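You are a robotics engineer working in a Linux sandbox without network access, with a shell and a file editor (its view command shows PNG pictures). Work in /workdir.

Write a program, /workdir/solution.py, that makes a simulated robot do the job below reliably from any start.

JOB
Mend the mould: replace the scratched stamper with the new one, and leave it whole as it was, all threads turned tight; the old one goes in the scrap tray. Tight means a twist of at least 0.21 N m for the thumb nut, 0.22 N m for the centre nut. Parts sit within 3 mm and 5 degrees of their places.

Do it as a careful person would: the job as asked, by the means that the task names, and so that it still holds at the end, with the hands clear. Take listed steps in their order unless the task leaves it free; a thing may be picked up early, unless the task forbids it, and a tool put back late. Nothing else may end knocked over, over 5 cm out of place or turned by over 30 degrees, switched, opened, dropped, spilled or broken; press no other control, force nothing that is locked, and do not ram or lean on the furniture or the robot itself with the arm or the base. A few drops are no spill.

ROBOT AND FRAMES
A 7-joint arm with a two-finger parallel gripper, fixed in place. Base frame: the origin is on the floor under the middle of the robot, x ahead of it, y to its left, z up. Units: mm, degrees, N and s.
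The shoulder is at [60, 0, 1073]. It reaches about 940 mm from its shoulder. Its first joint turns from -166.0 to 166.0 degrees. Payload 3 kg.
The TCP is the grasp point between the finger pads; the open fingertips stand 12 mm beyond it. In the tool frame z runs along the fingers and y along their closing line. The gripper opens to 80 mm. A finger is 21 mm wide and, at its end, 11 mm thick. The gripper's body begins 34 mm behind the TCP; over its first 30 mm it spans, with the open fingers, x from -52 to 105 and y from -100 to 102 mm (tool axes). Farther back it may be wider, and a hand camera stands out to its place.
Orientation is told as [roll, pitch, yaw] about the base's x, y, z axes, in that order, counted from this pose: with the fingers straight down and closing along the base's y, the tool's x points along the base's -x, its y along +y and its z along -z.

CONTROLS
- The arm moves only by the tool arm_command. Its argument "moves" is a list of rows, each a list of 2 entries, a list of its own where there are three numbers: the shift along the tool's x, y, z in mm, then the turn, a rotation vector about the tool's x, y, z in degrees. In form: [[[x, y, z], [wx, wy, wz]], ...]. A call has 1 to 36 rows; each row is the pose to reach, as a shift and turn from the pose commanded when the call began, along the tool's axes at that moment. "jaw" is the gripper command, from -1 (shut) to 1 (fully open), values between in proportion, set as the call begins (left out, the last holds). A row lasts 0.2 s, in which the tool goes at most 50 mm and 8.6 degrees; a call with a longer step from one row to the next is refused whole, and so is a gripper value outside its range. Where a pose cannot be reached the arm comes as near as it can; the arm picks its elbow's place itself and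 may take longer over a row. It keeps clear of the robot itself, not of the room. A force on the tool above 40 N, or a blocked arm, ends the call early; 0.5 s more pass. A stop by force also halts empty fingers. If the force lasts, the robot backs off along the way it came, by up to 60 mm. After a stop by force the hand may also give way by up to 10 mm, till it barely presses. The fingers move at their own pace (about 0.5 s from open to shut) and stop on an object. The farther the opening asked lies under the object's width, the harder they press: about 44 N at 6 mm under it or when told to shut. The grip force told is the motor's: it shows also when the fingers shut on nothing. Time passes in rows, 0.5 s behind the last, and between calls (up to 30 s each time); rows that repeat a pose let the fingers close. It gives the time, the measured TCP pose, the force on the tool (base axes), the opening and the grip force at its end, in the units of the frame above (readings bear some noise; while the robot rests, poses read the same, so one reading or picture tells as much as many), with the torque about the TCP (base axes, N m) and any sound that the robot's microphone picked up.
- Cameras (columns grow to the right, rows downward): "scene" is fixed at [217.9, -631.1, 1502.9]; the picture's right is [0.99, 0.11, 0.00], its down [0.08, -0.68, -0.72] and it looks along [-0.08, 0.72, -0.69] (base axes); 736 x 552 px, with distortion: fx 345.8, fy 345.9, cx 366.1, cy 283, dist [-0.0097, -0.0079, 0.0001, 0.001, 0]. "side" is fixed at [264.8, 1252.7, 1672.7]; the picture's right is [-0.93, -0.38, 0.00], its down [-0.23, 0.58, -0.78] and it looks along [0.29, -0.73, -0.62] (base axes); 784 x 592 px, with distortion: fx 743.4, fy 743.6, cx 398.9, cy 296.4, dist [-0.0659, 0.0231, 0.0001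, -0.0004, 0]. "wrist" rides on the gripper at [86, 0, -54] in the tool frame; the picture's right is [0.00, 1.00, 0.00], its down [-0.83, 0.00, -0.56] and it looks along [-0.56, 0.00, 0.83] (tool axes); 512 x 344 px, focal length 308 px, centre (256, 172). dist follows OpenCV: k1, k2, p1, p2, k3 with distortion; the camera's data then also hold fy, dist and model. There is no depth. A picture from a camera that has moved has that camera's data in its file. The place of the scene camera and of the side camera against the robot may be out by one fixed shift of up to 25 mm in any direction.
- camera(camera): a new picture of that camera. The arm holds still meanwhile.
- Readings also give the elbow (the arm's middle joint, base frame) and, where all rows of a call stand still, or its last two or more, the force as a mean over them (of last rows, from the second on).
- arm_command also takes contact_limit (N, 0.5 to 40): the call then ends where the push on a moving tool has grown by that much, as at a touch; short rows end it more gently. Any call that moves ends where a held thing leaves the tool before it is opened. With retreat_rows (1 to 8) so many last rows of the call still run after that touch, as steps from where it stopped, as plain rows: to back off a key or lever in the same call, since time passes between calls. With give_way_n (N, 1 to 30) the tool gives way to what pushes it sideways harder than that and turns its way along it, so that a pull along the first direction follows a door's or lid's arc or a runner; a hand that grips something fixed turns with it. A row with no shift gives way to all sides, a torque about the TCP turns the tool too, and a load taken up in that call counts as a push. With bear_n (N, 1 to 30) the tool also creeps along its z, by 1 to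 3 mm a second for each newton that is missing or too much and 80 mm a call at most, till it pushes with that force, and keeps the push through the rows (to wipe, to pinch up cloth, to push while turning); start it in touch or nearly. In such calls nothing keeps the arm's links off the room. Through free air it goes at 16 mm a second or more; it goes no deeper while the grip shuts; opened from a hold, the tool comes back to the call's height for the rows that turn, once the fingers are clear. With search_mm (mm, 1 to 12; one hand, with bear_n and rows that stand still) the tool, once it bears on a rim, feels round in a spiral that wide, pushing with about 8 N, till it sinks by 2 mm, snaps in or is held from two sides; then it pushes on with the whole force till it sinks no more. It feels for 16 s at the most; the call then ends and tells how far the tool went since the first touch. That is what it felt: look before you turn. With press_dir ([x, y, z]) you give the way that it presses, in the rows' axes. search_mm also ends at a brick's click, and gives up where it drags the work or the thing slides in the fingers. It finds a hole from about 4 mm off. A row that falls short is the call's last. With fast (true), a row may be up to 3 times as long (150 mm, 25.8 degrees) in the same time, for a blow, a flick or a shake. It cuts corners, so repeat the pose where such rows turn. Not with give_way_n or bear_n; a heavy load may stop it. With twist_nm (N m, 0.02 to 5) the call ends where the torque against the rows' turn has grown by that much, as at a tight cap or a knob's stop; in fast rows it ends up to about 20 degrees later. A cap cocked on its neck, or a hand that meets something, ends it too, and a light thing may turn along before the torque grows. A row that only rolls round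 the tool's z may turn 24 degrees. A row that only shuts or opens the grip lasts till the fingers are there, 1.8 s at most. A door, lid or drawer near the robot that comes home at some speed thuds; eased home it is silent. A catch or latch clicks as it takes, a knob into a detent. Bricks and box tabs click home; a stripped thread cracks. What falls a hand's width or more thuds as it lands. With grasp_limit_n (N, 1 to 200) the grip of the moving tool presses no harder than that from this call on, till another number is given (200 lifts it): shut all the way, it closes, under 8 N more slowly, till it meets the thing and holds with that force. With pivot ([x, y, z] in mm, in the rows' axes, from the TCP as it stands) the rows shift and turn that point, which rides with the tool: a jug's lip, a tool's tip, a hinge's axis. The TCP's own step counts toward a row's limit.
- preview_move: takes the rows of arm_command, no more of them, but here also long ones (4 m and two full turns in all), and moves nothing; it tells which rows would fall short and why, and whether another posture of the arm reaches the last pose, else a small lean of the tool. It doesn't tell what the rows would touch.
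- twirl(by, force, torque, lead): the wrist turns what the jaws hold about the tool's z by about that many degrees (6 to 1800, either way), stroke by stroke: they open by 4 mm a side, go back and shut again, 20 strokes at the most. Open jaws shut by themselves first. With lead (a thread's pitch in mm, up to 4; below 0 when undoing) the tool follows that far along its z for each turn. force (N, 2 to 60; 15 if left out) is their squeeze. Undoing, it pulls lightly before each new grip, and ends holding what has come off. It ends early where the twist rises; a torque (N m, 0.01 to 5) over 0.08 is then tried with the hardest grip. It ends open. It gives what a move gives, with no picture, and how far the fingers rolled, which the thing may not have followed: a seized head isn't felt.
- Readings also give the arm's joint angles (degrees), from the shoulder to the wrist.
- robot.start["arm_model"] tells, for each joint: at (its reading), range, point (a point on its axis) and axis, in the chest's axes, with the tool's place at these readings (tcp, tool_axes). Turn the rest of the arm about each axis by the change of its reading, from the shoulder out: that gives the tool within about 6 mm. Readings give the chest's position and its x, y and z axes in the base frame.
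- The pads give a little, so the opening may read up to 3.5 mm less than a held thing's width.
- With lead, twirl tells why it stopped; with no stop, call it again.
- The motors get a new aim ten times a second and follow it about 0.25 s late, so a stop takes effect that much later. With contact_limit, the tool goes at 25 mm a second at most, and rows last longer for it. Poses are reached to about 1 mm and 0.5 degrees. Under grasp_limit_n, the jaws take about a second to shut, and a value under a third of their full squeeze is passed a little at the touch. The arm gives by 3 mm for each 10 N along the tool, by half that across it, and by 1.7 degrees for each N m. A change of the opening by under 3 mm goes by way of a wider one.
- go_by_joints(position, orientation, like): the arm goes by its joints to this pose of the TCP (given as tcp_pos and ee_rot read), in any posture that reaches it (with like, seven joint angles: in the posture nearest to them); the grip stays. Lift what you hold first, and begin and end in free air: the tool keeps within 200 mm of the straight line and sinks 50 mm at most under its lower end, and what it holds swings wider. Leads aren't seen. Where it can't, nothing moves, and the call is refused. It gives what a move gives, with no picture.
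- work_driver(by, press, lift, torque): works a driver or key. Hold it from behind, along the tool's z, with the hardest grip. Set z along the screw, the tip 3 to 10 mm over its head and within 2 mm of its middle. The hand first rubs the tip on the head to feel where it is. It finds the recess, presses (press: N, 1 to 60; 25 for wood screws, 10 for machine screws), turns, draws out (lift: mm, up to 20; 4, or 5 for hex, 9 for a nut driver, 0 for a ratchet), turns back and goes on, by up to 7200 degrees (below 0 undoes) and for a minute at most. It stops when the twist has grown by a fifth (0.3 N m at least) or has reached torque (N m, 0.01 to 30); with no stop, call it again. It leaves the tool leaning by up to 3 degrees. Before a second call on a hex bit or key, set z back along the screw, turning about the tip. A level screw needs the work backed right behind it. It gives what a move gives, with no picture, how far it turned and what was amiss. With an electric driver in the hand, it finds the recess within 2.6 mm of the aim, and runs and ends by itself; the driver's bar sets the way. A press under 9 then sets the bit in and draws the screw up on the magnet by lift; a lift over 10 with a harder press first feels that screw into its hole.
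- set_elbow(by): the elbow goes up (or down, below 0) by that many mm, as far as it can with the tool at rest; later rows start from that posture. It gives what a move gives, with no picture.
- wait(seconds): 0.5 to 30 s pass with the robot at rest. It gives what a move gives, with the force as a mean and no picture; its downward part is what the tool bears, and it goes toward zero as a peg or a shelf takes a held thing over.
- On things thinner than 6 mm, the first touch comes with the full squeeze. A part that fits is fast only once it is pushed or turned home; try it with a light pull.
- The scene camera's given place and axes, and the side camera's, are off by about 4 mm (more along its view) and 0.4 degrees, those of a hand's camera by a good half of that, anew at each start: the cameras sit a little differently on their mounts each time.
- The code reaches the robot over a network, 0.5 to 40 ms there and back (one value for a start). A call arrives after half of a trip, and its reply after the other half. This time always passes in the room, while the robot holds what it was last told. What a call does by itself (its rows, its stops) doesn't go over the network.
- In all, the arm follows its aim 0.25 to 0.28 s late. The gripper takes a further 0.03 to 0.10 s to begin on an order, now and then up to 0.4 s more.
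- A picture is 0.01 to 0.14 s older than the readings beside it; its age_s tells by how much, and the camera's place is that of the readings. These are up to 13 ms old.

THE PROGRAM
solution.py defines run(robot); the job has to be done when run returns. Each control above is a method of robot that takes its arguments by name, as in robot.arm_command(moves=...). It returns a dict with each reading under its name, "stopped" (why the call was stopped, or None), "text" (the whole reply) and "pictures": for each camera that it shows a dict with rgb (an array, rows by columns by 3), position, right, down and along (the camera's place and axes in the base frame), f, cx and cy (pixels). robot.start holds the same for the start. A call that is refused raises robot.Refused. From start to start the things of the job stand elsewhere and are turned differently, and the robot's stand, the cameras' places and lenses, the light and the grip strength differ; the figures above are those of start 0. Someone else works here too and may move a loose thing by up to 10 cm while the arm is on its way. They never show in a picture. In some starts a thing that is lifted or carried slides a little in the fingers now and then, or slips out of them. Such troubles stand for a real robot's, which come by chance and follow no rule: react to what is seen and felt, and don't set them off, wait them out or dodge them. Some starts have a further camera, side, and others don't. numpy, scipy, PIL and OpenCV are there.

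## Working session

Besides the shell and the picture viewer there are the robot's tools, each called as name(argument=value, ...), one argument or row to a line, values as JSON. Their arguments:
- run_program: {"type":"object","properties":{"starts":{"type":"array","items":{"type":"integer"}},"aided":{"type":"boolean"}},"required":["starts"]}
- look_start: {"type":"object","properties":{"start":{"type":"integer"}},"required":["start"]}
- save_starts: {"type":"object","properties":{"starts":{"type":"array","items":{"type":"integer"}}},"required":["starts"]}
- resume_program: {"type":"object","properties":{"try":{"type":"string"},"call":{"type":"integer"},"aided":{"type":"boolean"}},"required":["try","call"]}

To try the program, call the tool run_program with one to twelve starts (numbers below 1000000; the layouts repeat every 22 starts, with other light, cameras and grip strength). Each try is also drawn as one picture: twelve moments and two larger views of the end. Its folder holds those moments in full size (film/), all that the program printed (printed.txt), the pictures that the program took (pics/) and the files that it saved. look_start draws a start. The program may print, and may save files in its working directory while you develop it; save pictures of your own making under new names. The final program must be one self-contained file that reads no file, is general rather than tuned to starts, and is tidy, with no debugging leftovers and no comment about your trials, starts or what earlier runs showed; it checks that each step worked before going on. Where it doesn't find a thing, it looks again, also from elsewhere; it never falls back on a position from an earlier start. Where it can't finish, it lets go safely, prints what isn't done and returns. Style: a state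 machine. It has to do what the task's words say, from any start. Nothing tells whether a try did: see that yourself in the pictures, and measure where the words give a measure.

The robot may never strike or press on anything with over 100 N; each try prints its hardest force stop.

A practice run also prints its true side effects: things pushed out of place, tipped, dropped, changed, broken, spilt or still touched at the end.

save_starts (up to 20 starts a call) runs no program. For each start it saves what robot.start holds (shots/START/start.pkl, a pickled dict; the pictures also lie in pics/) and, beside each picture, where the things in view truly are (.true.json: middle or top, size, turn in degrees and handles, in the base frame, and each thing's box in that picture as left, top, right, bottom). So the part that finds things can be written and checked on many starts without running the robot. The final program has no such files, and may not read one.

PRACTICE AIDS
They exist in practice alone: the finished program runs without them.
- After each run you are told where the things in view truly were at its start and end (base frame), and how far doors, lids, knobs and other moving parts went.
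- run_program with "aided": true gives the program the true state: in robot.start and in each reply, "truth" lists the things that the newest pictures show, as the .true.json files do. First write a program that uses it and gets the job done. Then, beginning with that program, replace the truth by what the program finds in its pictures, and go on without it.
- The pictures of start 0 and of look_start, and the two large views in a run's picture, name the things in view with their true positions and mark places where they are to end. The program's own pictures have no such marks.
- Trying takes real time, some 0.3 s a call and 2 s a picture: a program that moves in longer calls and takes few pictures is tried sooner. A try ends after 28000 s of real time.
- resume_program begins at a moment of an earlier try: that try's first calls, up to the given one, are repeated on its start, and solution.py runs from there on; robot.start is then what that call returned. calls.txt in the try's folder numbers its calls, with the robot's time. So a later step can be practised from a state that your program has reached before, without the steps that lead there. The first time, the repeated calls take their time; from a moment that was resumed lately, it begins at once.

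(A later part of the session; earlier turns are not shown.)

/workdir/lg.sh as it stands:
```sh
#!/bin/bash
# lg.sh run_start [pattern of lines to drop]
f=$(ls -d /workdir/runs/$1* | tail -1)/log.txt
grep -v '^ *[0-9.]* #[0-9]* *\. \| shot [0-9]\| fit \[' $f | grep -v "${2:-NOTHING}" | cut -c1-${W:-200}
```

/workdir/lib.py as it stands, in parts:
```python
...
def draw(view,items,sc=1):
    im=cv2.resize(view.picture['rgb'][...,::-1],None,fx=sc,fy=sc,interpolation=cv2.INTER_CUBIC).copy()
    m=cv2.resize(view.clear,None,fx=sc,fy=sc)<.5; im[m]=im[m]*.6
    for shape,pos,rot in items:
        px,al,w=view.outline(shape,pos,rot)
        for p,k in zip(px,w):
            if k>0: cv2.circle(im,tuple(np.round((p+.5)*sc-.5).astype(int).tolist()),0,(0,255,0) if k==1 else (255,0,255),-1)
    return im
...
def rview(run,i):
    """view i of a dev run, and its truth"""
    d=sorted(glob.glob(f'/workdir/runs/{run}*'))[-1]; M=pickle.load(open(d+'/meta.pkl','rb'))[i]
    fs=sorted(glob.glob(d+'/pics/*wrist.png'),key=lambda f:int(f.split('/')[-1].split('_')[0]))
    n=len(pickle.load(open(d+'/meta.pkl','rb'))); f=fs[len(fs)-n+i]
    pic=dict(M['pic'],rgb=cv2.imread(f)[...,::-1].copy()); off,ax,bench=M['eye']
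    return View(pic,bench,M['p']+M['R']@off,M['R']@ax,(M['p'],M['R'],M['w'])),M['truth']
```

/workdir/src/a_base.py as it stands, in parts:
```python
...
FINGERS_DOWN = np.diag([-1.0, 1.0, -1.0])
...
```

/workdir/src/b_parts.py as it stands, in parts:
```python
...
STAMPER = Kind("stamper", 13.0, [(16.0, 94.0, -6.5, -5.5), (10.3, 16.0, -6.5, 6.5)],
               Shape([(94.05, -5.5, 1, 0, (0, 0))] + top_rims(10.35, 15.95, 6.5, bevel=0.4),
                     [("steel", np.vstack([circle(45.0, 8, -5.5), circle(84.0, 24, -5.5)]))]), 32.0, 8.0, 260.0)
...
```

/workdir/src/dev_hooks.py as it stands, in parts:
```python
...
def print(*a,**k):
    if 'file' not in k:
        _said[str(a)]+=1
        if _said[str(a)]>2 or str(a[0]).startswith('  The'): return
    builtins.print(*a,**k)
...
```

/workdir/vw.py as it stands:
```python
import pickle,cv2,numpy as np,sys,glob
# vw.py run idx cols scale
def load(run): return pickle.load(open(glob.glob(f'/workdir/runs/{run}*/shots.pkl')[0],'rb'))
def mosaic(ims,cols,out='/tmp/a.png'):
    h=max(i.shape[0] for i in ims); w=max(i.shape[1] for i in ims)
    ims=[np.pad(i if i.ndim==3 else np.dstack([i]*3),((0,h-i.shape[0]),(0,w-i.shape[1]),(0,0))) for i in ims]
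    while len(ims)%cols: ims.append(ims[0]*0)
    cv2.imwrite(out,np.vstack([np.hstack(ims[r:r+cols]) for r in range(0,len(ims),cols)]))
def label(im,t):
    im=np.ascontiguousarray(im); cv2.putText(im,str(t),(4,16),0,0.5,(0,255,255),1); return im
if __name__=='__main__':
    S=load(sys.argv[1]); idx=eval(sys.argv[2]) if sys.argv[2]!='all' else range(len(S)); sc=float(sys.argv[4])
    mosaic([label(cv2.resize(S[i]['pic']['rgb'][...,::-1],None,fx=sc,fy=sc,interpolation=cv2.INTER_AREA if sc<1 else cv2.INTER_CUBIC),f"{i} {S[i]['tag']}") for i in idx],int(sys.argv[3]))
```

```bash
cd /workdir; sed -n '/ #142 /,/ #218 /p' runs/026_start15/log.txt | grep -v 'fit \[' | sed 's/the force on the tool passed its limit at 40 N.*/40N/' | cut -c1-200 | awk 'NR<45 || /#19[0-9] |#20[0-9] |#21[0-9] /'
```

```text
 262.4 #142    . 13 [  -0.   -0.   -1.    0.    0. -280.]  -> [566.1, 440.1, 819.4] [0.2, 0.2, -133.5] F [1.9, 3.2, 0.6]  T [0.01, 0.03, -0.02] w 29.6 40.4 
 262.4 #142    > comes_off
 264.4 #143     . 7 [-0. -0. -7. -0. -0. -0.] {'contact_limit': 4.0} -> [565.8, 439.0, 825.3] [0.3, 0.1, -133.9] F [1.0, 0.4, -1.0]  T [-0.04, -0.01, 0.0] w 29.6 40.2 
 264.4 #143    < comes_off True 
 264.4 #143    > lift thumb nut 2
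 264.4 #143     > draw_up
 265.5 #144      . 3 [  0.   0. -10.   0.   0.  -0.] {'contact_limit': 8.0} -> [565.3, 439.8, 836.0] [0.3, 0.1, -133.9] F [-0.7, 0.7, 0.2]  T [0.0, 0.05, 0.02] w 0.0 31.4 
 265.5 #144      !! draw_up Dropped the part has slipped out of the fingers
 265.5 #144  > free_hand
 266.8 #145   . 3 [0. 0. 0. 0. 0. 0.] {'jaw': -0.7} -> [565.3, 439.8, 836.0] [0.3, 0.0, -133.9] F [-0.08, 0.1, 0.01] m T [0.01, -0.02, -0.04] w 12.2 0.0 
 268.7 #146   . 7 [  0.   0. -35.   0.   0.   0.] {'contact_limit': 12.0} -> [564.8, 439.7, 871.4] [0.3, 0.1, -133.9] F [0.1, 0.5, -0.4]  T [0.03, 0.0, -0.01] w 12.2 0.0 
 268.7 #146  > unscrew_thumb_nuts
 268.7 #146   > locate thumb nut 2
 274.7 #147    . 27 [ -14.5   -2.3 -113.3  -16.1   -0.8  184.3]  -> [554.2, 430.8, 984.1] [0.0, 10.2, 41.2] F [-0.8, 0.3, 0.8]  T [0.04, 0.0, -0.02] w 12.2 0.0 
 274.7 #148    shot 16
 274.7 #148    > guesses thumb nut 2 _
 274.7 #148    < guesses ([566.  439.9 818.5] [560.  436.9 818.5]) 
 274.7 #148    > examine thumb nut 2 [566.  439.9 818.5] 41.01
 276.8 #149     . 7 [-41.   11.   58.4   5.5  -1.9 -34.6]  -> [569.4, 458.3, 919.4] [0.1, 8.0, 76.3] F [0.7, 0.0, 0.1]  T [0.04, 0.02, -0.02] w 12.2 0.1 
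 276.8 #150     shot 17
 279.6 #151     . 11 [ 11.6 -19.    1.6  -9.7  -0.   69.3]  -> [584.6, 443.0, 920.2] [-0.3, 8.0, 5.9] F [-0.3, 0.6, 0.3]  T [-0.01, -0.02, 0.0] w 12.2 0.0 
 279.6 #152     shot 18
 279.6 #152    < examine True [566.4 439.8 813.8] tilt 0.4 yaw -0.0 flat False ERR [ 0.4 -0.2 -0.2] true tilt 0 yaw -5.0
 279.6 #152   < locate None [566.4 439.8 813.8] tilt 0.4 yaw -0.0 flat False ERR [ 0.4 -0.2 -0.2] true tilt 0 yaw -5.0
 279.6 #152   > unscrew thumb nut 2
 279.6 #152    > plan thumb nut 2
 279.6 #152    < plan Strokes(lean=0.0, least=np.float64(-95.0), most=np.float64(185.0)) 
 281.8 #153    . 3 [0. 0. 0. 0. 0. 0.] {'jaw': 0.050000000000000044} -> [584.7, 443.1, 920.3] [-0.3, 8.0, 6.0] F [0.1, 0.05, 0.25] m T [-0.03, 0.02, 0.0] w 41.8 0.0 
 284.6 #154    . 11 [ 8.8 -1.3 77.7 -4.2 -7.2 59.9]  -> [566.8, 439.6, 844.0] [0.1, 0.3, -53.9] F [0.0, -0.1, -0.3]  T [0.03, 0.0, 0.01] w 41.8 0.0 
 286.5 #155    . 7 [ 0.  -0.  24.6  0.  -0.   0. ] {'contact_limit': 5.0} -> [564.8, 439.6, 819.3] [0.0, 0.3, -53.7] F [0.4, 0.0, 0.4]  T [0.0, 0.01, -0.03] w 41.8 0.0 
 287.8 #156    . 3 [0. 0. 0. 0. 0. 0.] {'jaw': -1.0, 'grasp_limit_n': 200} -> [566.5, 439.5, 819.2] [0.1, 0.3, -53.7] F [2.04, 1.54, -0.1] m T [-0.02, -0.04, 0.02] w 28.6 39.8 
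 289.0 #157    . 13 [   0.   -0.   -1.    0.   -0. -280.]  -> [564.9, 439.8, 819.7] [-0.1, 0.0, -9.0] F [1.4, 1.6, -0.3]  T [-0.08, 0.02, -0.05] w 28.9 39.6 stopped in row 4: 40N
 289.0 #157    !! unscrew Trouble the arm was stopped: stopped in row 4: 40N
 289.0 #157  > free_hand
 290.1 #158   . 3 [0. 0. 0. 0. 0. 0.] {'jaw': 0.022499999999999964} -> [564.8, 439.9, 819.7] [-0.1, 0.0, -9.0] F [-0.05, 0.02, -0.13] m T [-0.01, -0.02, 0.01] w 41.1 0.0 
 292.0 #159   . 7 [  0.   -0.1 -35.    0.   -0.    0. ] {'contact_limit': 12.0} -> [565.3, 439.4, 854.9] [-0.1, 0.0, -9.0] F [-0.1, 0.3, -0.8]  T [0.0, 0.02, -0.02] w 41.1 0.1 
 292.0 #159  > unscrew_thumb_nuts
 292.0 #159   > locate thumb nut 2
 294.6 #160    . 10 [   9.6  -10.6 -129.4    4.3    9.3  -49.9]  -> [554.8, 430.8, 985.6] [0.0, 10.0, 40.8] F [0.8, -0.1, -0.6]  T [0.01, 0.05, 0.01] w 41.1 0.1 
 294.6 #161    shot 19
 294.6 #161    > guesses thumb nut 2 _
 294.6 #161    < guesses ([563.3 436.9 818.5] [560.3 433.9 818.5]) 
 294.6 #161    > examine thumb nut 2 [563.3 436.9 818.5] 40.93
 296.7 #162     . 7 [-36.9  10.7  59.6   5.5  -1.9 -34.6]  -> [566.0, 457.0, 919.2] [0.2, 7.9, 76.2] F [0.6, -0.2, -0.3]  T [-0.03, 0.0, -0.01] w 41.1 0.1 
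 346.2 #190    . 13 [  0.   0.   0.  -0.  -0. 280.]  -> [565.4, 439.4, 814.9] [-0.1, 0.1, -54.3] F [-0.9, 0.4, 0.2]  T [0.0, -0.02, 0.0] w 41.4 0.0 
 346.9 #191    . 1 [-0.   0.1 -0.1 -0.  -0.  -0. ]  -> [565.5, 439.4, 815.1] [0.0, 0.1, -53.7] F [-0.4, 0.1, -0.1]  T [-0.01, -0.01, 0.01] w 41.4 0.1 
 348.2 #192    . 3 [0. 0. 0. 0. 0. 0.] {'jaw': -1.0, 'grasp_limit_n': 200} -> [565.8, 439.6, 815.1] [0.0, 0.1, -53.7] F [0.96, 0.85, -0.27] m T [-0.01, 0.05, -0.02] w 28.4 40.0 
 351.5 #193    . 13 [   0.   -0.   -1.   -0.   -0. -280.]  -> [567.8, 439.6, 816.6] [0.0, 0.2, -148.9] F [-0.2, -0.3, 1.0]  T [0.03, 0.0, 0.01] w 29.3 40.1 stopped in row 13: 40N
 351.5 #193    !! unscrew Trouble the arm was stopped: stopped in row 13: 40N
 351.5 #193  > free_hand
 352.6 #194   . 3 [0. 0. 0. 0. 0. 0.] {'jaw': 0.03249999999999997} -> [567.8, 439.6, 816.7] [0.0, 0.2, -148.9] F [0.15, 0.17, -0.08] m T [-0.04, -0.01, 0.0] w 41.1 0.1 
 354.5 #195   . 7 [  0.1   0.  -35.   -0.   -0.   -0. ] {'contact_limit': 12.0} -> [566.8, 439.3, 852.2] [0.0, 0.2, -148.9] F [0.0, 0.8, -0.1]  T [0.0, 0.0, 0.0] w 41.1 0.1 
 354.5 #195  > unscrew_thumb_nuts
 354.5 #195   > locate thumb nut 2
 359.9 #196    . 24 [ 12.9  -4.6 -43.4  -0.3  -0.  170.1]  -> [573.3, 450.5, 895.0] [0.2, -0.4, 40.9] F [0.0, 0.3, -0.7]  T [-0.03, 0.0, 0.03] w 41.1 0.1 
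 359.9 #197    shot 22
 359.9 #197   < locate None [568.6 440.6 810.3] tilt 0.0 yaw 0.0 flat True ERR [ 2.6  0.6 -3.7] true tilt 0 yaw -4.0
 359.9 #197   > unscrew thumb nut 2
 359.9 #197    > plan thumb nut 2
 359.9 #197    < plan Strokes(lean=0.0, least=np.float64(-95.0), most=np.float64(185.0)) 
 363.6 #198    . 14 [13.8 -1.9 54.9  0.2  0.  95. ]  -> [565.3, 439.6, 839.5] [-0.1, 0.1, -53.9] F [-0.6, -0.2, 1.1]  T [0.01, -0.02, -0.01] w 41.1 0.0 
 365.5 #199    . 7 [-0.1  0.2 24.3 -0.  -0.   0. ] {'contact_limit': 5.0} -> [564.8, 438.6, 815.5] [-0.1, 0.1, -53.9] F [-0.2, 0.7, 0.0]  T [0.0, -0.03, 0.01] w 41.1 0.1 
 366.8 #200    . 3 [0. 0. 0. 0. 0. 0.] {'jaw': -1.0, 'grasp_limit_n': 200} -> [567.0, 439.7, 816.2] [0.2, -0.2, -53.8] F [2.47, 0.53, -0.2] m T [0.04, -0.05, 0.02] w 28.9 40.0 
 369.3 #201    . 13 [  -0.    0.   -1.    0.   -0. -280.]  -> [566.7, 440.9, 818.0] [-0.2, 0.1, 133.0] F [0.4, -0.4, -0.4]  T [-0.01, -0.02, -0.05] w 28.6 39.6 stopped in row 11: 40N
 369.3 #201    !! unscrew Trouble the arm was stopped: stopped in row 11: 40N
 369.3 #201  > free_hand
 370.6 #202   . 3 [0. 0. 0. 0. 0. 0.] {'jaw': 0.015000000000000124} -> [566.7, 440.9, 818.0] [-0.2, 0.1, 133.0] F [0.13, -0.14, 0.05] m T [-0.01, -0.01, 0.01] w 40.8 0.0 
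 372.6 #203   . 7 [  0.1  -0.1 -35.    0.   -0.   -0. ] {'contact_limit': 12.0} -> [565.6, 440.8, 851.8] [-0.2, 0.1, 133.0] F [0.0, 0.3, 0.1]  T [0.05, -0.02, 0.01] w 40.8 0.1 
 372.6 #203  > unscrew_thumb_nuts
 372.6 #203   > locate thumb nut 2
 375.9 #204    . 14 [  0.  -13.5 -42.9  -0.2   0.1  92. ]  -> [575.8, 449.4, 895.8] [0.0, 0.2, 41.0] F [-0.6, -0.5, 0.1]  T [-0.02, -0.03, 0.02] w 40.8 0.1 
 375.9 #205    shot 23
 375.9 #205   < locate None [568.7 441.5 810.3] tilt 0.0 yaw 0.0 flat True ERR [ 2.7  1.5 -3.7] true tilt 0 yaw -4.0
 375.9 #205   > park thumb nut 2
 375.9 #205    > choose_spot thumb nut 2
 375.9 #205    < choose_spot [662.2 141.8 739.5] 
 375.9 #205    > choose_grasp thumb nut 2 [662.2 141.8 747.5] ..
 375.9 #205    < choose_grasp ([568.7 441.5 815.8] yaw60/0 42.0) 
 375.9 #205    > take thumb nut 2 [568.7 441.5 815.8] yaw60/0 42.0
 378.0 #206     . 5 [ 10.8  -1.6  55.2   0.   -0.1 -19. ]  -> [566.7, 440.6, 840.3] [-0.2, 0.4, 59.7] F [-0.1, 0.2, 0.3]  T [-0.03, -0.02, 0.02] w 40.8 0.1 
 379.9 #207     . 7 [-0.5 -0.3 24.5 -0.  -0.1 -0.1] {'contact_limit': 5.0} -> [569.2, 440.5, 815.2] [-0.2, 0.5, 59.7] F [0.2, 0.3, -0.1]  T [0.01, -0.01, 0.01] w 40.8 0.1 
 381.2 #208     . 3 [0. 0. 0. 0. 0. 0.] {'jaw': -1.0, 'grasp_limit_n': 200} -> [567.8, 442.8, 815.6] [0.0, 0.0, 59.8] F [-2.01, 1.35, 0.08] m T [0.03, 0.01, 0.03] w 29.2 40.6 
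 381.2 #208     > lift thumb nut 2
 381.2 #208      > draw_up
 382.4 #209       . 6 [  0.   -0.  -20.7   0.   -0.    0. ] {'contact_limit': 8.0} -> [568.2, 442.7, 815.6] [-0.1, 0.0, 59.7] F [0.1, 1.1, 0.0]  T [0.03, 0.02, 0.0] w 29.2 39.9 stopped in row 3: CONTA
 382.4 #209       > ease
 383.5 #210        . 3 [0. 0. 0. 0. 0. 0.]  -> [568.2, 442.8, 815.6] [0.0, 0.0, 59.7] F [-2.83, 0.5, 0.24] m T [-0.01, -0.02, -0.02] w 29.2 40.1 
 384.2 #211        . 1 [ 0.2  0.5 -0.  -0.   0.   0.1]  -> [568.2, 442.8, 815.6] [0.0, 0.0, 59.7] F [-3.2, 0.4, -0.2]  T [0.02, 0.0, 0.01] w 29.2 40.4 
 385.3 #212        . 3 [0. 0. 0. 0. 0. 0.]  -> [568.2, 442.8, 815.6] [0.0, 0.0, 59.7] F [-3.18, 0.33, 0.22] m T [0.05, 0.04, 0.06] w 29.2 39.7 
 386.0 #213        . 1 [ 0.3  0.6  0.   0.  -0.  -0.1]  -> [567.9, 442.4, 815.6] [-0.1, -0.1, 59.7] F [-1.4, 2.7, 0.9]  T [0.01, 0.04, 0.0] w 29.2 40.2 
 387.1 #214        . 3 [0. 0. 0. 0. 0. 0.]  -> [567.9, 442.4, 815.6] [-0.1, -0.1, 59.7] F [-0.59, 2.3, -0.14] m T [0.01, 0.0, -0.03] w 29.2 39.8 
 387.8 #215        . 1 [-0.3  0.3 -0.  -0.   0.   0.1]  -> [568.0, 442.5, 815.6] [-0.1, 0.0, 59.7] F [-1.1, 0.5, -0.9]  T [-0.01, 0.0, -0.02] w 29.2 39.8 
 389.5 #216       . 6 [  0.   -0.  -20.8   0.    0.   -0. ] {'contact_limit': 8.0} -> [567.1, 442.4, 836.0] [-0.1, 0.0, 59.7] F [-0.2, -0.6, 0.1]  T [0.0, 0.0, 0.0] w 29.2 39.8 
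 389.5 #216      < draw_up True 
 389.5 #216      > measure_load
 389.5 #217       shot 24
 389.5 #217      < measure_load _ thumb nut 2 in hand [ 2.1 -0.2  0.9] tilt 0.1 yaw -0.0 ERR [0.6 0.1 0.2] true tilt 0 yaw -4.0
 389.5 #217    > park_load None
 389.5 #217     > choose_spot thumb nut 2
 389.5 #217     < choose_spot [662.2 141.8 739.5] 
 393.9 #218     . 16 [ 210.1 -232.2   49.3   -0.     0.    -0. ]  -> [663.0, 143.2, 787.7] [-0.1, 0.4, 59.9] F [-0.8, -0.6, 0.0]  T [-0.01, 0.01, -0.05] w 29.2 39.9 
```

```bash
cd /workdir; W=170 ./lg.sh 026_start15 'ease\|draw_up' | sed -n '/> lift_ring/,/screw_on_centre_nut/p' | grep -v 'choose_spot\|> measure_load\|let_go\|is_bare' | head -120
```

```text
 594.9 #334  > lift_ring
 594.9 #334   > park clamp ring
 601.0 #337    > choose_grasp clamp ring [586.2 633.8 744.5] ..
 601.0 #337    < choose_grasp ([600.1 450.7 794. ] yaw10/0 41.05) 
 601.0 #337    > take clamp ring [600.1 450.7 794. ] yaw10/0 41.05
 607.7 #341     > lift clamp ring
 611.8 #346        < measure_load _ clamp ring in hand [  -1.  -102.    13.3] tilt 2.6 yaw -1.8 ERR [ 0.4  0.5 -1.3] true tilt 1 yaw -90.0
 621.8 #354  > free_hand
 625.2 #356  > lift_ring
 625.2 #356   > locate clamp ring
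 627.8 #358    > guesses clamp ring _
 627.8 #358    < guesses ([616.7 350.2 785.5]) 
 627.8 #358    > examine clamp ring [616.7 350.2 785.5] 31.88
 632.9 #362    < examine True [617.9 349.  785.5] tilt 0.0 yaw 0.0 flat True ERR [-0.1 -1.  -0.5] true tilt 0 yaw -90.0
 632.9 #362   < locate None [617.9 349.  785.5] tilt 0.0 yaw 0.0 flat True ERR [-0.1 -1.  -0.5] true tilt 0 yaw -90.0
 632.9 #362   > park clamp ring
 637.0 #364    > choose_grasp clamp ring [586.2 633.8 744.5] ..
 637.0 #364    < choose_grasp ([600.1 449.9 794. ] yaw10/0 41.05) 
 637.0 #364    > take clamp ring [600.1 449.9 794. ] yaw10/0 41.05
 643.8 #368     > lift clamp ring
 646.1 #371        < measure_load _ clamp ring in hand [  -1.1 -102.1   10.1] tilt 1.5 yaw -1.4 ERR [ 0.9 -0.3  0.4] true tilt 1 yaw -90.0
 654.9 #375      < measure_load _ clamp ring in hand [  -0.7 -102.3    9.2] tilt 0.8 yaw 0.3 ERR [ 0.5 -0.6 -0.1] true tilt 1 yaw -90.0
 654.9 #375    > park_load [586.2 633.8 739.5]
 659.2 #377     < measure_load _ clamp ring in hand [  -1.  -102.3    9.2] tilt 0.1 yaw 105.5 ERR [-0.   1.9  0.4] true tilt 0 yaw 15.0
 659.2 #377     > lower [493.8 589.6 752.5] yaw-245/1
 664.1 #379     < lower True 
 666.7 #381  < lift_ring _ 
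 666.7 #381  > unscrew_centre_nut
 666.7 #381   > unscrew centre nut
 666.7 #381    > plan centre nut
 666.7 #381    < plan Strokes(lean=0.0, least=np.float64(-95.0), most=np.float64(185.0)) 
 734.6 #417    > comes_off
 735.7 #418    < comes_off False 
 745.9 #424    > comes_off
 747.1 #425    < comes_off False 
 757.5 #431    > comes_off
 759.4 #432    < comes_off True 
 759.4 #432    > lift centre nut
 760.5 #434     < measure_load _ centre nut in hand [-0.3 -0.2  5.6] tilt 0.0 yaw 0.0 ERR [-0.1 -0.2 -0.4] true tilt 0 yaw -8.0
 760.5 #434   > park_load
 767.3 #436    < measure_load _ centre nut in hand [-0.1 -0.2  5.5] tilt 0.0 yaw 150.0 ERR [-1.  -0.2 -2.1] true tilt 0 yaw 143.0
 767.3 #436    > lower [770. -94. 753.] yaw7/0
 771.7 #438    < lower True 
 774.5 #440  < unscrew_centre_nut _ 
 774.5 #440  > scrap_old_stamper
 774.5 #440   > find_tray
 778.9 #444   < find_tray None (array([819.2,  84.8, 739.5]), 0.0, array([224., 236.]))
 778.9 #444   > fetch scratched stamper [819.2  84.8 750. ] ..
 778.9 #444    > choose_grasp scratched stamper [819.2  84.8 750. ] .. _
 778.9 #444    < choose_grasp ([618.2 349.8 794. ] yaw45/0 44.0) 
 778.9 #444    > take scratched stamper [618.2 349.8 794. ] yaw45/0 44.0
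 786.5 #448     > lift scratched stamper
 790.0 #450      < measure_load _ scratched stamper in hand [-0.4 -0.2  7.4] tilt 0.0 yaw 0.1 ERR [ 0.6 -0.1 -0.2] true tilt 0 yaw -90.0
 794.2 #452   < measure_load _ scratched stamper in hand [-0.6 -0.2  7.5] tilt 0.0 yaw -14.8 ERR [-0.6 -0.  -0.7] true tilt 0 yaw -105.0
 794.2 #452   > lower [818.5  84.7 757.5] yaw30/0
 798.5 #454   < lower True 
 801.1 #456   > find_tray
 803.7 #458   < find_tray None (array([818.2,  84.8, 739.5]), 90.0, array([234., 224.]))
 803.7 #458   > locate scratched stamper
 805.5 #460   < locate None [819.2  84.1 750. ] tilt 0.0 yaw 0.0 flat True ERR [ 0.2 -0.9 -0.5] true tilt 0 yaw -105.0
 805.5 #460  < scrap_old_stamper _ 
 805.5 #460  > fit_new_stamper
 805.5 #460   > locate new stamper
 808.1 #462   < locate None [541.2  84.7 746. ] tilt 0.0 yaw 0.1 flat True ERR [-1.8  0.7 -0.5] true tilt 0 yaw -99.0
 808.1 #462   > fetch new stamper [618.2 349.8 786. ] ..
 808.1 #462    > choose_grasp new stamper [618.2 349.8 786. ] .. _
 808.1 #462    < choose_grasp ([541.2  84.7 754. ] yaw30/0 44.0) 
 808.1 #462    > take new stamper [541.2  84.7 754. ] yaw30/0 44.0
 813.5 #465     > lift new stamper
 816.3 #467      < measure_load _ new stamper in hand [ 1.1 -0.3  3.8] tilt 10.7 yaw -0.3 ERR [-1.5 -2.1  3.5] true tilt 0 yaw -98.0
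 816.3 #467   > slip_on new stamper
 816.3 #467    > hover new stamper yaw30/11
 820.9 #470     < measure_load _ new stamper in hand [ 1.5 -0.3  3.6] tilt 0.0 yaw 0.1 ERR [-1.1 -1.4  4.8] true tilt 10 yaw -98.0
 822.8 #471    < hover ([619.8 351.2 789.2] yaw30/11) 
 822.8 #471    > slide_down new stamper 789.18
 829.0 #474     > feel_for_hole
 833.5 #476    < slide_down False 
 837.1 #477    > hover new stamper yaw30/11
 838.7 #480     < measure_load _ new stamper in hand [ 1.4 -0.4  5.5] tilt 0.0 yaw 0.2 ERR [-1.9 -2.1  1.8] true tilt 3 yaw -95.0
 840.4 #481    < hover ([620.  351.4 791.1] yaw30/11) 
 840.4 #481    > slide_down new stamper 791.07
 848.2 #486     > feel_for_hole
 853.0 #488    < slide_down False 
 856.5 #489    > hover new stamper yaw30/11
 858.0 #492     < measure_load _ new stamper in hand [ 3.2 -0.3  3.2] tilt 4.8 yaw 0.1 ERR [-3.1 -2.7  4.8] true tilt 2 yaw -95.0
 859.9 #494     < measure_load _ new stamper in hand [ 1.7 -0.3  4.2] tilt 0.0 yaw 0.1 ERR [-1.7 -0.3  4. ] true tilt 7 yaw -95.0
 861.0 #495    < hover ([620.3 351.4 789.6] yaw30/15) 
 861.0 #495    > slide_down new stamper 789.58
 866.8 #498     > feel_for_hole
 872.8 #500    < slide_down False 
 876.5 #501    > hover new stamper yaw30/15
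 878.0 #504     < measure_load _ new stamper in hand [ 2.5 -0.3  3.9] tilt 0.1 yaw 0.2 ERR [-2.7 -1.7  3.8] true tilt 6 yaw -95.0
 879.9 #505    < hover ([621.  351.8 789.1] yaw30/15) 
 879.9 #505    > slide_down new stamper 789.08
 885.8 #508     > feel_for_hole
 892.1 #510    < slide_down False 
 895.8 #511    > hover new stamper yaw30/15
 897.3 #514     < measure_load _ new stamper in hand [ 2.3 -0.3  4.3] tilt 0.1 yaw 0.2 ERR [-0.8 -0.8  3.8] true tilt 6 yaw -94.0
 899.0 #515    < hover ([620.9 351.8 789.5] yaw30/15) 
 899.0 #515    > slide_down new stamper 789.48
 905.0 #518     > feel_for_hole
 911.2 #520    < slide_down False 
 914.7 #521    > park_load
 914.7 #521     !! park_load Trouble the new stamper cannot be put down there
 914.7 #521  > free_hand
 914.7 #521   > park_load
 914.7 #521    !! park_load Trouble the new stamper cannot be put down there
 923.1 #524  > fit_new_stamper
 923.1 #524   > locate new stamper
 925.7 #526    > guesses new stamper _
 925.7 #526    < guesses ([614.4 349.9 785.5] [710.4 355.9 746. ] [824.4 379.9 815.5]) 
 925.7 #526    > examine new stamper [614.4 349.9 785.5] 32.08
 930.9 #530    < examine True [617.6 349.3 786. ] tilt 0.0 yaw -0.0 flat True ERR [-1.4 -0.7 -0.5] true tilt 0 yaw -94.0
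 930.9 #530   < locate None [617.6 349.3 786. ] tilt 0.0 yaw -0.0 flat True ERR [-1.4 -0.7 -0.5] true tilt 0 yaw -94.0
 930.9 #530   > is_seated new stamper
 935.1 #532   < is_seated True ERR [-0.8 -0.2 -0.5] true tilt 0 yaw -94.0
 935.1 #532  < fit_new_stamper _ 
 935.1 #532  > screw_on_centre_nut
```

```bash
cd /workdir; sed -n '/ #465 /,/ #476 /p' runs/026_start15/log.txt | cut -c1-210; cat lib.py; for s in runs/026_*; do grep -h 'stamper in hand' $s/log.txt | cut -c1-150 | head -6; done
```

```text
 813.5 #465     . 3 [0. 0. 0. 0. 0. 0.] {'jaw': -1.0, 'grasp_limit_n': 200} -> [541.9, 85.5, 754.0] [-0.1, 0.1, 30.2] F [-0.27, -0.19, 0.38] m T [-0.02, -0.03, -0.06] w 31.4 39.9 
 813.5 #465     > lift new stamper
 813.5 #465      > draw_up
 816.3 #466       . 11 [  0.  -0. -44.   0.   0.   0.] {'contact_limit': 8.0} -> [542.4, 85.6, 796.5] [-0.1, 0.1, 30.2] F [0.6, 0.0, -3.0]  T [-0.01, 0.0, -0.02] w 31.4 39.7 
 816.3 #466      < draw_up True 
 816.3 #466      > measure_load
 816.3 #467       shot 55
 816.3 #467       fit [-1.7 -0.2 -3.8] tilt 0.0 score 0.35
 816.3 #467       fit [ 2.5 -0.3 -4.1] tilt 10.7 score 0.73
 816.3 #467      < measure_load _ new stamper in hand [ 1.1 -0.3  3.8] tilt 10.7 yaw -0.3 ERR [-1.5 -2.1  3.5] true tilt 0 yaw -98.0
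 816.3 #467   > slip_on new stamper
 816.3 #467    > hover new stamper yaw30/11
 817.6 #468     . 2 [  0.   -0.  -13.3   0.    0.   -0. ]  -> [541.8, 84.0, 810.4] [-0.4, 0.2, 30.1] F [-0.6, -1.5, -2.3]  T [0.1, 0.0, 0.01] w 31.4 40.1 
 820.9 #469     . 14 [-201.3  190.9  -35.9   -0.    10.7   -0. ]  -> [619.7, 350.4, 845.9] [0.1, 10.4, 30.2] F [0.2, 0.0, -3.1]  T [0.01, 0.03, 0.02] w 31.4 39.9 
 820.9 #469     > measure_load
 820.9 #470      shot 56
 820.9 #470      fit [ 0.4 -0.  -0.2] tilt 0.0 score 0.63
 820.9 #470      fit [-0.5  0.   0.3] tilt 0.7 score 0.68
 820.9 #470     < measure_load _ new stamper in hand [ 1.5 -0.3  3.6] tilt 0.0 yaw 0.1 ERR [-1.1 -1.4  4.8] true tilt 10 yaw -98.0
 822.8 #471     . 5 [-4.1  0.  20.   0.   0.   0. ] {'contact_limit': 5.0} -> [619.7, 351.0, 827.6] [0.1, 10.4, 30.2] F [0.5, 0.0, -3.6]  T [0.0, -0.04, 0.01] w 31.4 39.7 
 822.8 #471    < hover ([619.8 351.2 789.2] yaw30/11) 
 822.8 #471    > slide_down new stamper 789.18
 826.8 #472     . 26 [-7.4 -0.  39.4 -0.  -0.   0. ] {'contact_limit': 4.0} -> [619.7, 350.8, 803.8] [0.0, 11.1, 30.2] F [-0.2, -0.9, -3.2]  T [-0.03, 0.03, -0.03] w 31.3 39.9 stopped in row 17: CONTACT
 826.8 #472     > ease
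 827.9 #473      . 3 [0. 0. 0. 0. 0. 0.]  -> [619.9, 350.9, 804.2] [0.0, 11.1, 30.2] F [-0.34, -0.03, -2.97] m T [-0.03, 0.01, 0.02] w 31.3 40.5 
 829.0 #474     . 12 [-3.3 -0.  17.3 -0.  -0.   0. ] {'contact_limit': 4.0} -> [619.2, 350.6, 803.3] [0.0, 11.1, 30.2] F [-0.1, 1.0, -3.1]  T [-0.03, -0.03, 0.02] w 31.3 39.7 stopped in row 3: CONTACT
 829.0 #474     > feel_for_hole
 832.5 #475      . 5 [0. 0. 0. 0. 0. 0.] {'search_mm': 4.0, 'bear_n': 5.0} -> [618.5, 349.6, 794.0] [-0.1, 7.8, 29.3] F [-1.29, -1.0, 1.04] m T [-0.06, -0.02, 0.0] w 31.2 39.1 the tool went since the first touc
 833.5 #476     . 5 [-1.1  0.   7.7 -0.   0.   0. ] {'contact_limit': 4.0} -> [618.6, 349.6, 794.1] [-0.1, 7.8, 29.3] F [-1.1, -0.1, -0.8]  T [0.2, -0.06, 0.0] w 31.2 40.3 stopped in row 3: CONTACT
import glob,pickle,types,sys,time
src=''.join(open(f).read() for f in sorted(glob.glob('/workdir/src/[a-f]_*.py')))
exec(compile(src,'sol','exec'),globals())
from vw import load,mosaic,label
from ortho import truth
np.set_printoptions(precision=2,suppress=True,linewidth=220)
def fake_eye(s):
    st=pickle.load(open(f'/workdir/shots/{s}/start.pkl','rb')); r=types.SimpleNamespace(start=st); return Eye(r,Arm(r))
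def draw(view,items,sc=1):
    im=cv2.resize(view.picture['rgb'][...,::-1],None,fx=sc,fy=sc,interpolation=cv2.INTER_CUBIC).copy()
    m=cv2.resize(view.clear,None,fx=sc,fy=sc)<.5; im[m]=im[m]*.6
    for shape,pos,rot in items:
        px,al,w=view.outline(shape,pos,rot)
        for p,k in zip(px,w):
            if k>0: cv2.circle(im,tuple(np.round((p+.5)*sc-.5).astype(int).tolist()),0,(0,255,0) if k==1 else (255,0,255),-1)
    return im
def cal_eye(s):
    import os
    eye=fake_eye(s); f=f'/tmp/eye{s}.pkl'
    if not os.path.exists(f):
        S=load(f'017_start{s}'); th=truth(s); C=at_height(th['centre nut']['centre'],780); yaw=th['centre nut']['yaw']+90
        eye.calibrate([eye.view(x['pic'],(x['p'],x['R'],x['w'])) for x in S[:7]],C,turn_z(yaw)); pickle.dump((eye.offset,eye.axes),open(f,'wb'))
    eye.offset,eye.axes=pickle.load(open(f,'rb')); return eye
KIND={'thumb nut':THUMB_NUT,'thick washer':WASHER,'centre nut':CENTRE_NUT,'stamper':STAMPER,'scratched stamper':STAMPER,'clamp ring':RING}
def rview(run,i):
    """view i of a dev run, and its truth"""
    d=sorted(glob.glob(f'/workdir/runs/{run}*'))[-1]; M=pickle.load(open(d+'/meta.pkl','rb'))[i]
    fs=sorted(glob.glob(d+'/pics/*wrist.png'),key=lambda f:int(f.split('/')[-1].split('_')[0]))
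    n=len(pickle.load(open(d+'/meta.pkl','rb'))); f=fs[len(fs)-n+i]
    pic=dict(M['pic'],rgb=cv2.imread(f)[...,::-1].copy()); off,ax,bench=M['eye']
    return View(pic,bench,M['p']+M['R']@off,M['R']@ax,(M['p'],M['R'],M['w'])),M['truth']
 617.0 #346      < measure_load _ scratched stamper in hand [-0.2  0.1  6.2] tilt 0.0 yaw 0.0 ERR [-1.  -0.1  0.5] true tilt 0 yaw -90.0
 621.0 #348   < measure_load _ scratched stamper in hand [-0.3  0.1  6.2] tilt 0.0 yaw -30.0 ERR [-1.  -0.4  0.9] true tilt 0 yaw -120.0
 643.6 #363      < measure_load _ new stamper in hand [2.5 0.  8.1] tilt 0.0 yaw 0.0 ERR [0.7 0.6 0.1] true tilt 0 yaw -153.0
 648.4 #366     < measure_load _ new stamper in hand [2.3 0.1 8.2] tilt 0.0 yaw 0.0 ERR [-0.9  0.7 -0.2] true tilt 0 yaw -153.0
 790.0 #450      < measure_load _ scratched stamper in hand [-0.4 -0.2  7.4] tilt 0.0 yaw 0.1 ERR [ 0.6 -0.1 -0.2] true tilt 0 yaw -90.0
 794.2 #452   < measure_load _ scratched stamper in hand [-0.6 -0.2  7.5] tilt 0.0 yaw -14.8 ERR [-0.6 -0.  -0.7] true tilt 0 yaw -105.0
 816.3 #467      < measure_load _ new stamper in hand [ 1.1 -0.3  3.8] tilt 10.7 yaw -0.3 ERR [-1.5 -2.1  3.5] true tilt 0 yaw -98.0
 820.9 #470     < measure_load _ new stamper in hand [ 1.5 -0.3  3.6] tilt 0.0 yaw 0.1 ERR [-1.1 -1.4  4.8] true tilt 10 yaw -98.0
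 838.7 #480     < measure_load _ new stamper in hand [ 1.4 -0.4  5.5] tilt 0.0 yaw 0.2 ERR [-1.9 -2.1  1.8] true tilt 3 yaw -95.0
 858.0 #492     < measure_load _ new stamper in hand [ 3.2 -0.3  3.2] tilt 4.8 yaw 0.1 ERR [-3.1 -2.7  4.8] true tilt 2 yaw -95.0
 712.4 #391      < measure_load _ scratched stamper in hand [0.1 0.  8.9] tilt 0.0 yaw 0.0 ERR [ 0.1  0.7 -1. ] true tilt 0 yaw -90.0
 717.3 #394   < measure_load _ scratched stamper in hand [0.2 0.  8.9] tilt 0.0 yaw 0.0 ERR [ 1.  -0.2 -2.2] true tilt 0 yaw -90.0
 739.5 #409      < measure_load _ new stamper in hand [-0.9 -0.1  8.2] tilt 0.0 yaw 0.0 ERR [-0.1  0.3 -0.4] true tilt 0 yaw -113.0
 762.2 #424      < measure_load _ new stamper in hand [-0.  -0.   8.2] tilt 0.0 yaw -0.0 ERR [ 0.9 -0.7 -0.4] true tilt 0 yaw -115.0
 766.5 #427     < measure_load _ new stamper in hand [-0.2 -0.1  8.3] tilt 0.0 yaw 15.0 ERR [ 0.3 -0.  -1.4] true tilt 0 yaw -100.0
 633.4 #359      < measure_load _ scratched stamper in hand [ 0.7 -0.2  7.1] tilt 0.0 yaw 0.1 ERR [-0.3  0.8  1.2] true tilt 0 yaw -90.0
 637.5 #361   < measure_load _ scratched stamper in hand [ 0.5 -0.2  7.1] tilt 0.0 yaw 0.1 ERR [-1.  -0.3  1.2] true tilt 0 yaw -90.0
 660.9 #376      < measure_load _ new stamper in hand [-3.  -0.2  7.2] tilt 0.0 yaw 0.1 ERR [ 0.3 -1.   0.2] true tilt 0 yaw 46.0
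 665.3 #379     < measure_load _ new stamper in hand [-3.1 -0.2  7.3] tilt 0.0 yaw 0.1 ERR [-0.1  0.5  0.3] true tilt 0 yaw 46.0
 667.2 #376      < measure_load _ scratched stamper in hand [ 0.9 -0.2  8.6] tilt 0.0 yaw 0.0 ERR [-0.3  0.4  0.6] true tilt 0 yaw -90.0
 671.4 #378   < measure_load _ scratched stamper in hand [ 0.9 -0.2  8.6] tilt 0.0 yaw -30.0 ERR [ 1.4 -0.3  0.1] true tilt 0 yaw -120.0
 694.1 #393      < measure_load _ new stamper in hand [-0.5 -0.3  8.1] tilt 0.0 yaw 0.0 ERR [-0.7 -1.3  0.4] true tilt 0 yaw 167.0
 698.2 #395     < measure_load _ new stamper in hand [-0.5 -0.3  8.1] tilt 0.0 yaw 15.0 ERR [ 0.5 -1.3  0.2] true tilt 0 yaw -178.0
 642.0 #358      < measure_load _ scratched stamper in hand [-0.3 -0.   8.7] tilt 0.0 yaw -0.1 ERR [-0.6  0.7 -1.8] true tilt 0 yaw -90.0
 646.8 #361   < measure_load _ scratched stamper in hand [-0.2 -0.   8.7] tilt 0.0 yaw -30.1 ERR [-0.7 -0.6 -1.2] true tilt 0 yaw -120.0
 669.5 #376      < measure_load _ new stamper in hand [-1.6 -0.1  8.2] tilt 0.0 yaw -0.1 ERR [ 0.9  0.4 -1.5] true tilt 0 yaw -24.0
 673.8 #379     < measure_load _ new stamper in hand [-1.7 -0.1  8.3] tilt 0.0 yaw 14.9 ERR [-0.6 -0.5 -1.4] true tilt 0 yaw -9.0
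 772.8 #423      < measure_load _ scratched stamper in hand [ 0.1 -0.1  8.8] tilt 0.0 yaw -0.1 ERR [ 0.6  0.3 -0.8] true tilt 0 yaw -90.0
 777.0 #425   < measure_load _ scratched stamper in hand [-0.1 -0.1  8.8] tilt 0.0 yaw -0.1 ERR [ 0.6  0.5 -1.4] true tilt 0 yaw -90.0
 799.9 #440      < measure_load _ new stamper in hand [-0.7 -0.1  8.5] tilt 0.0 yaw -0.1 ERR [-0.4 -0.2 -1.5] true tilt 0 yaw 138.0
 804.7 #443     < measure_load _ new stamper in hand [-1.  -0.1  8.8] tilt 0.0 yaw -0.1 ERR [-0.2 -0.2 -0.7] true tilt 0 yaw 138.0
 630.4 #351      < measure_load _ scratched stamper in hand [ 0.  -0.   7.5] tilt 0.0 yaw -0.1 ERR [0.6 1.3 0. ] true tilt 0 yaw -90.0
 634.8 #353   < measure_load _ scratched stamper in hand [-0.  -0.   7.5] tilt 0.0 yaw -30.0 ERR [-0.3  0.4 -0.3] true tilt 0 yaw -120.0
 657.5 #368      < measure_load _ new stamper in hand [ 0.3 -0.1  8.9] tilt 0.0 yaw -0.1 ERR [ 0.3  0.6 -0.2] true tilt 0 yaw 171.0
 662.8 #372     < measure_load _ new stamper in hand [ 0.4 -0.1  8.8] tilt 0.0 yaw -0.1 ERR [ 0.5 -0.7 -0.3] true tilt 0 yaw 171.0
```

```bash
cd /workdir; cat > t13.py <<'E'
from lib import *
ims=[]
for run,i,lp in (('026_start15',55,[-1,0,7.5]),('026_start15',56,[-1,0,7.5]),('026_start15',48,[-.4,-.2,7.4])):
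    v,T=rview(run,i); p,R,w=v.hand
    print(run,i,p,[t['centre'] for t in T if 'stamper' in t['name']])
    ims.append(draw(v,[(STAMPER.shape,p+R@lp,R@FINGERS_DOWN)],1))
    ims.append(v.picture['rgb'][...,::-1])
cv2.imwrite('/tmp/a.png',np.vstack([np.hstack(ims[k:k+2]) for k in (0,2,4)]))
E
grep -n 'shot 4[0-9]\|shot 5[0-5]' runs/026_start15/log.txt | cut -c1-60; python3 t13.py
```

```text
638: 627.8 #358    shot 40
643: 630.1 #360     shot 41
645: 632.9 #362     shot 42
654: 637.0 #364    shot 43
671: 646.1 #371         shot 44
679: 654.9 #375       shot 45
685: 659.2 #377      shot 46
762: 760.5 #434      shot 47
770: 767.3 #436     shot 48
789: 778.9 #444    shot 49
804: 790.0 #450       shot 50
809: 794.2 #452    shot 51
821: 803.7 #458    shot 52
825: 805.5 #460    shot 53
832: 808.1 #462    shot 54
847: 816.3 #467       shot 55
026_start15 55 [541.27  84.76 797.76] [[542.0, 86.0, 790.0], [819.0, 85.0, 750.0]]
026_start15 56 [619.52 350.96 846.57] [[619.0, 351.0, 838.0], [819.0, 85.0, 750.0]]
026_start15 48 [769.84 -94.02 788.44] [[543.0, 84.0, 746.0], [618.0, 350.0, 786.0]]
```

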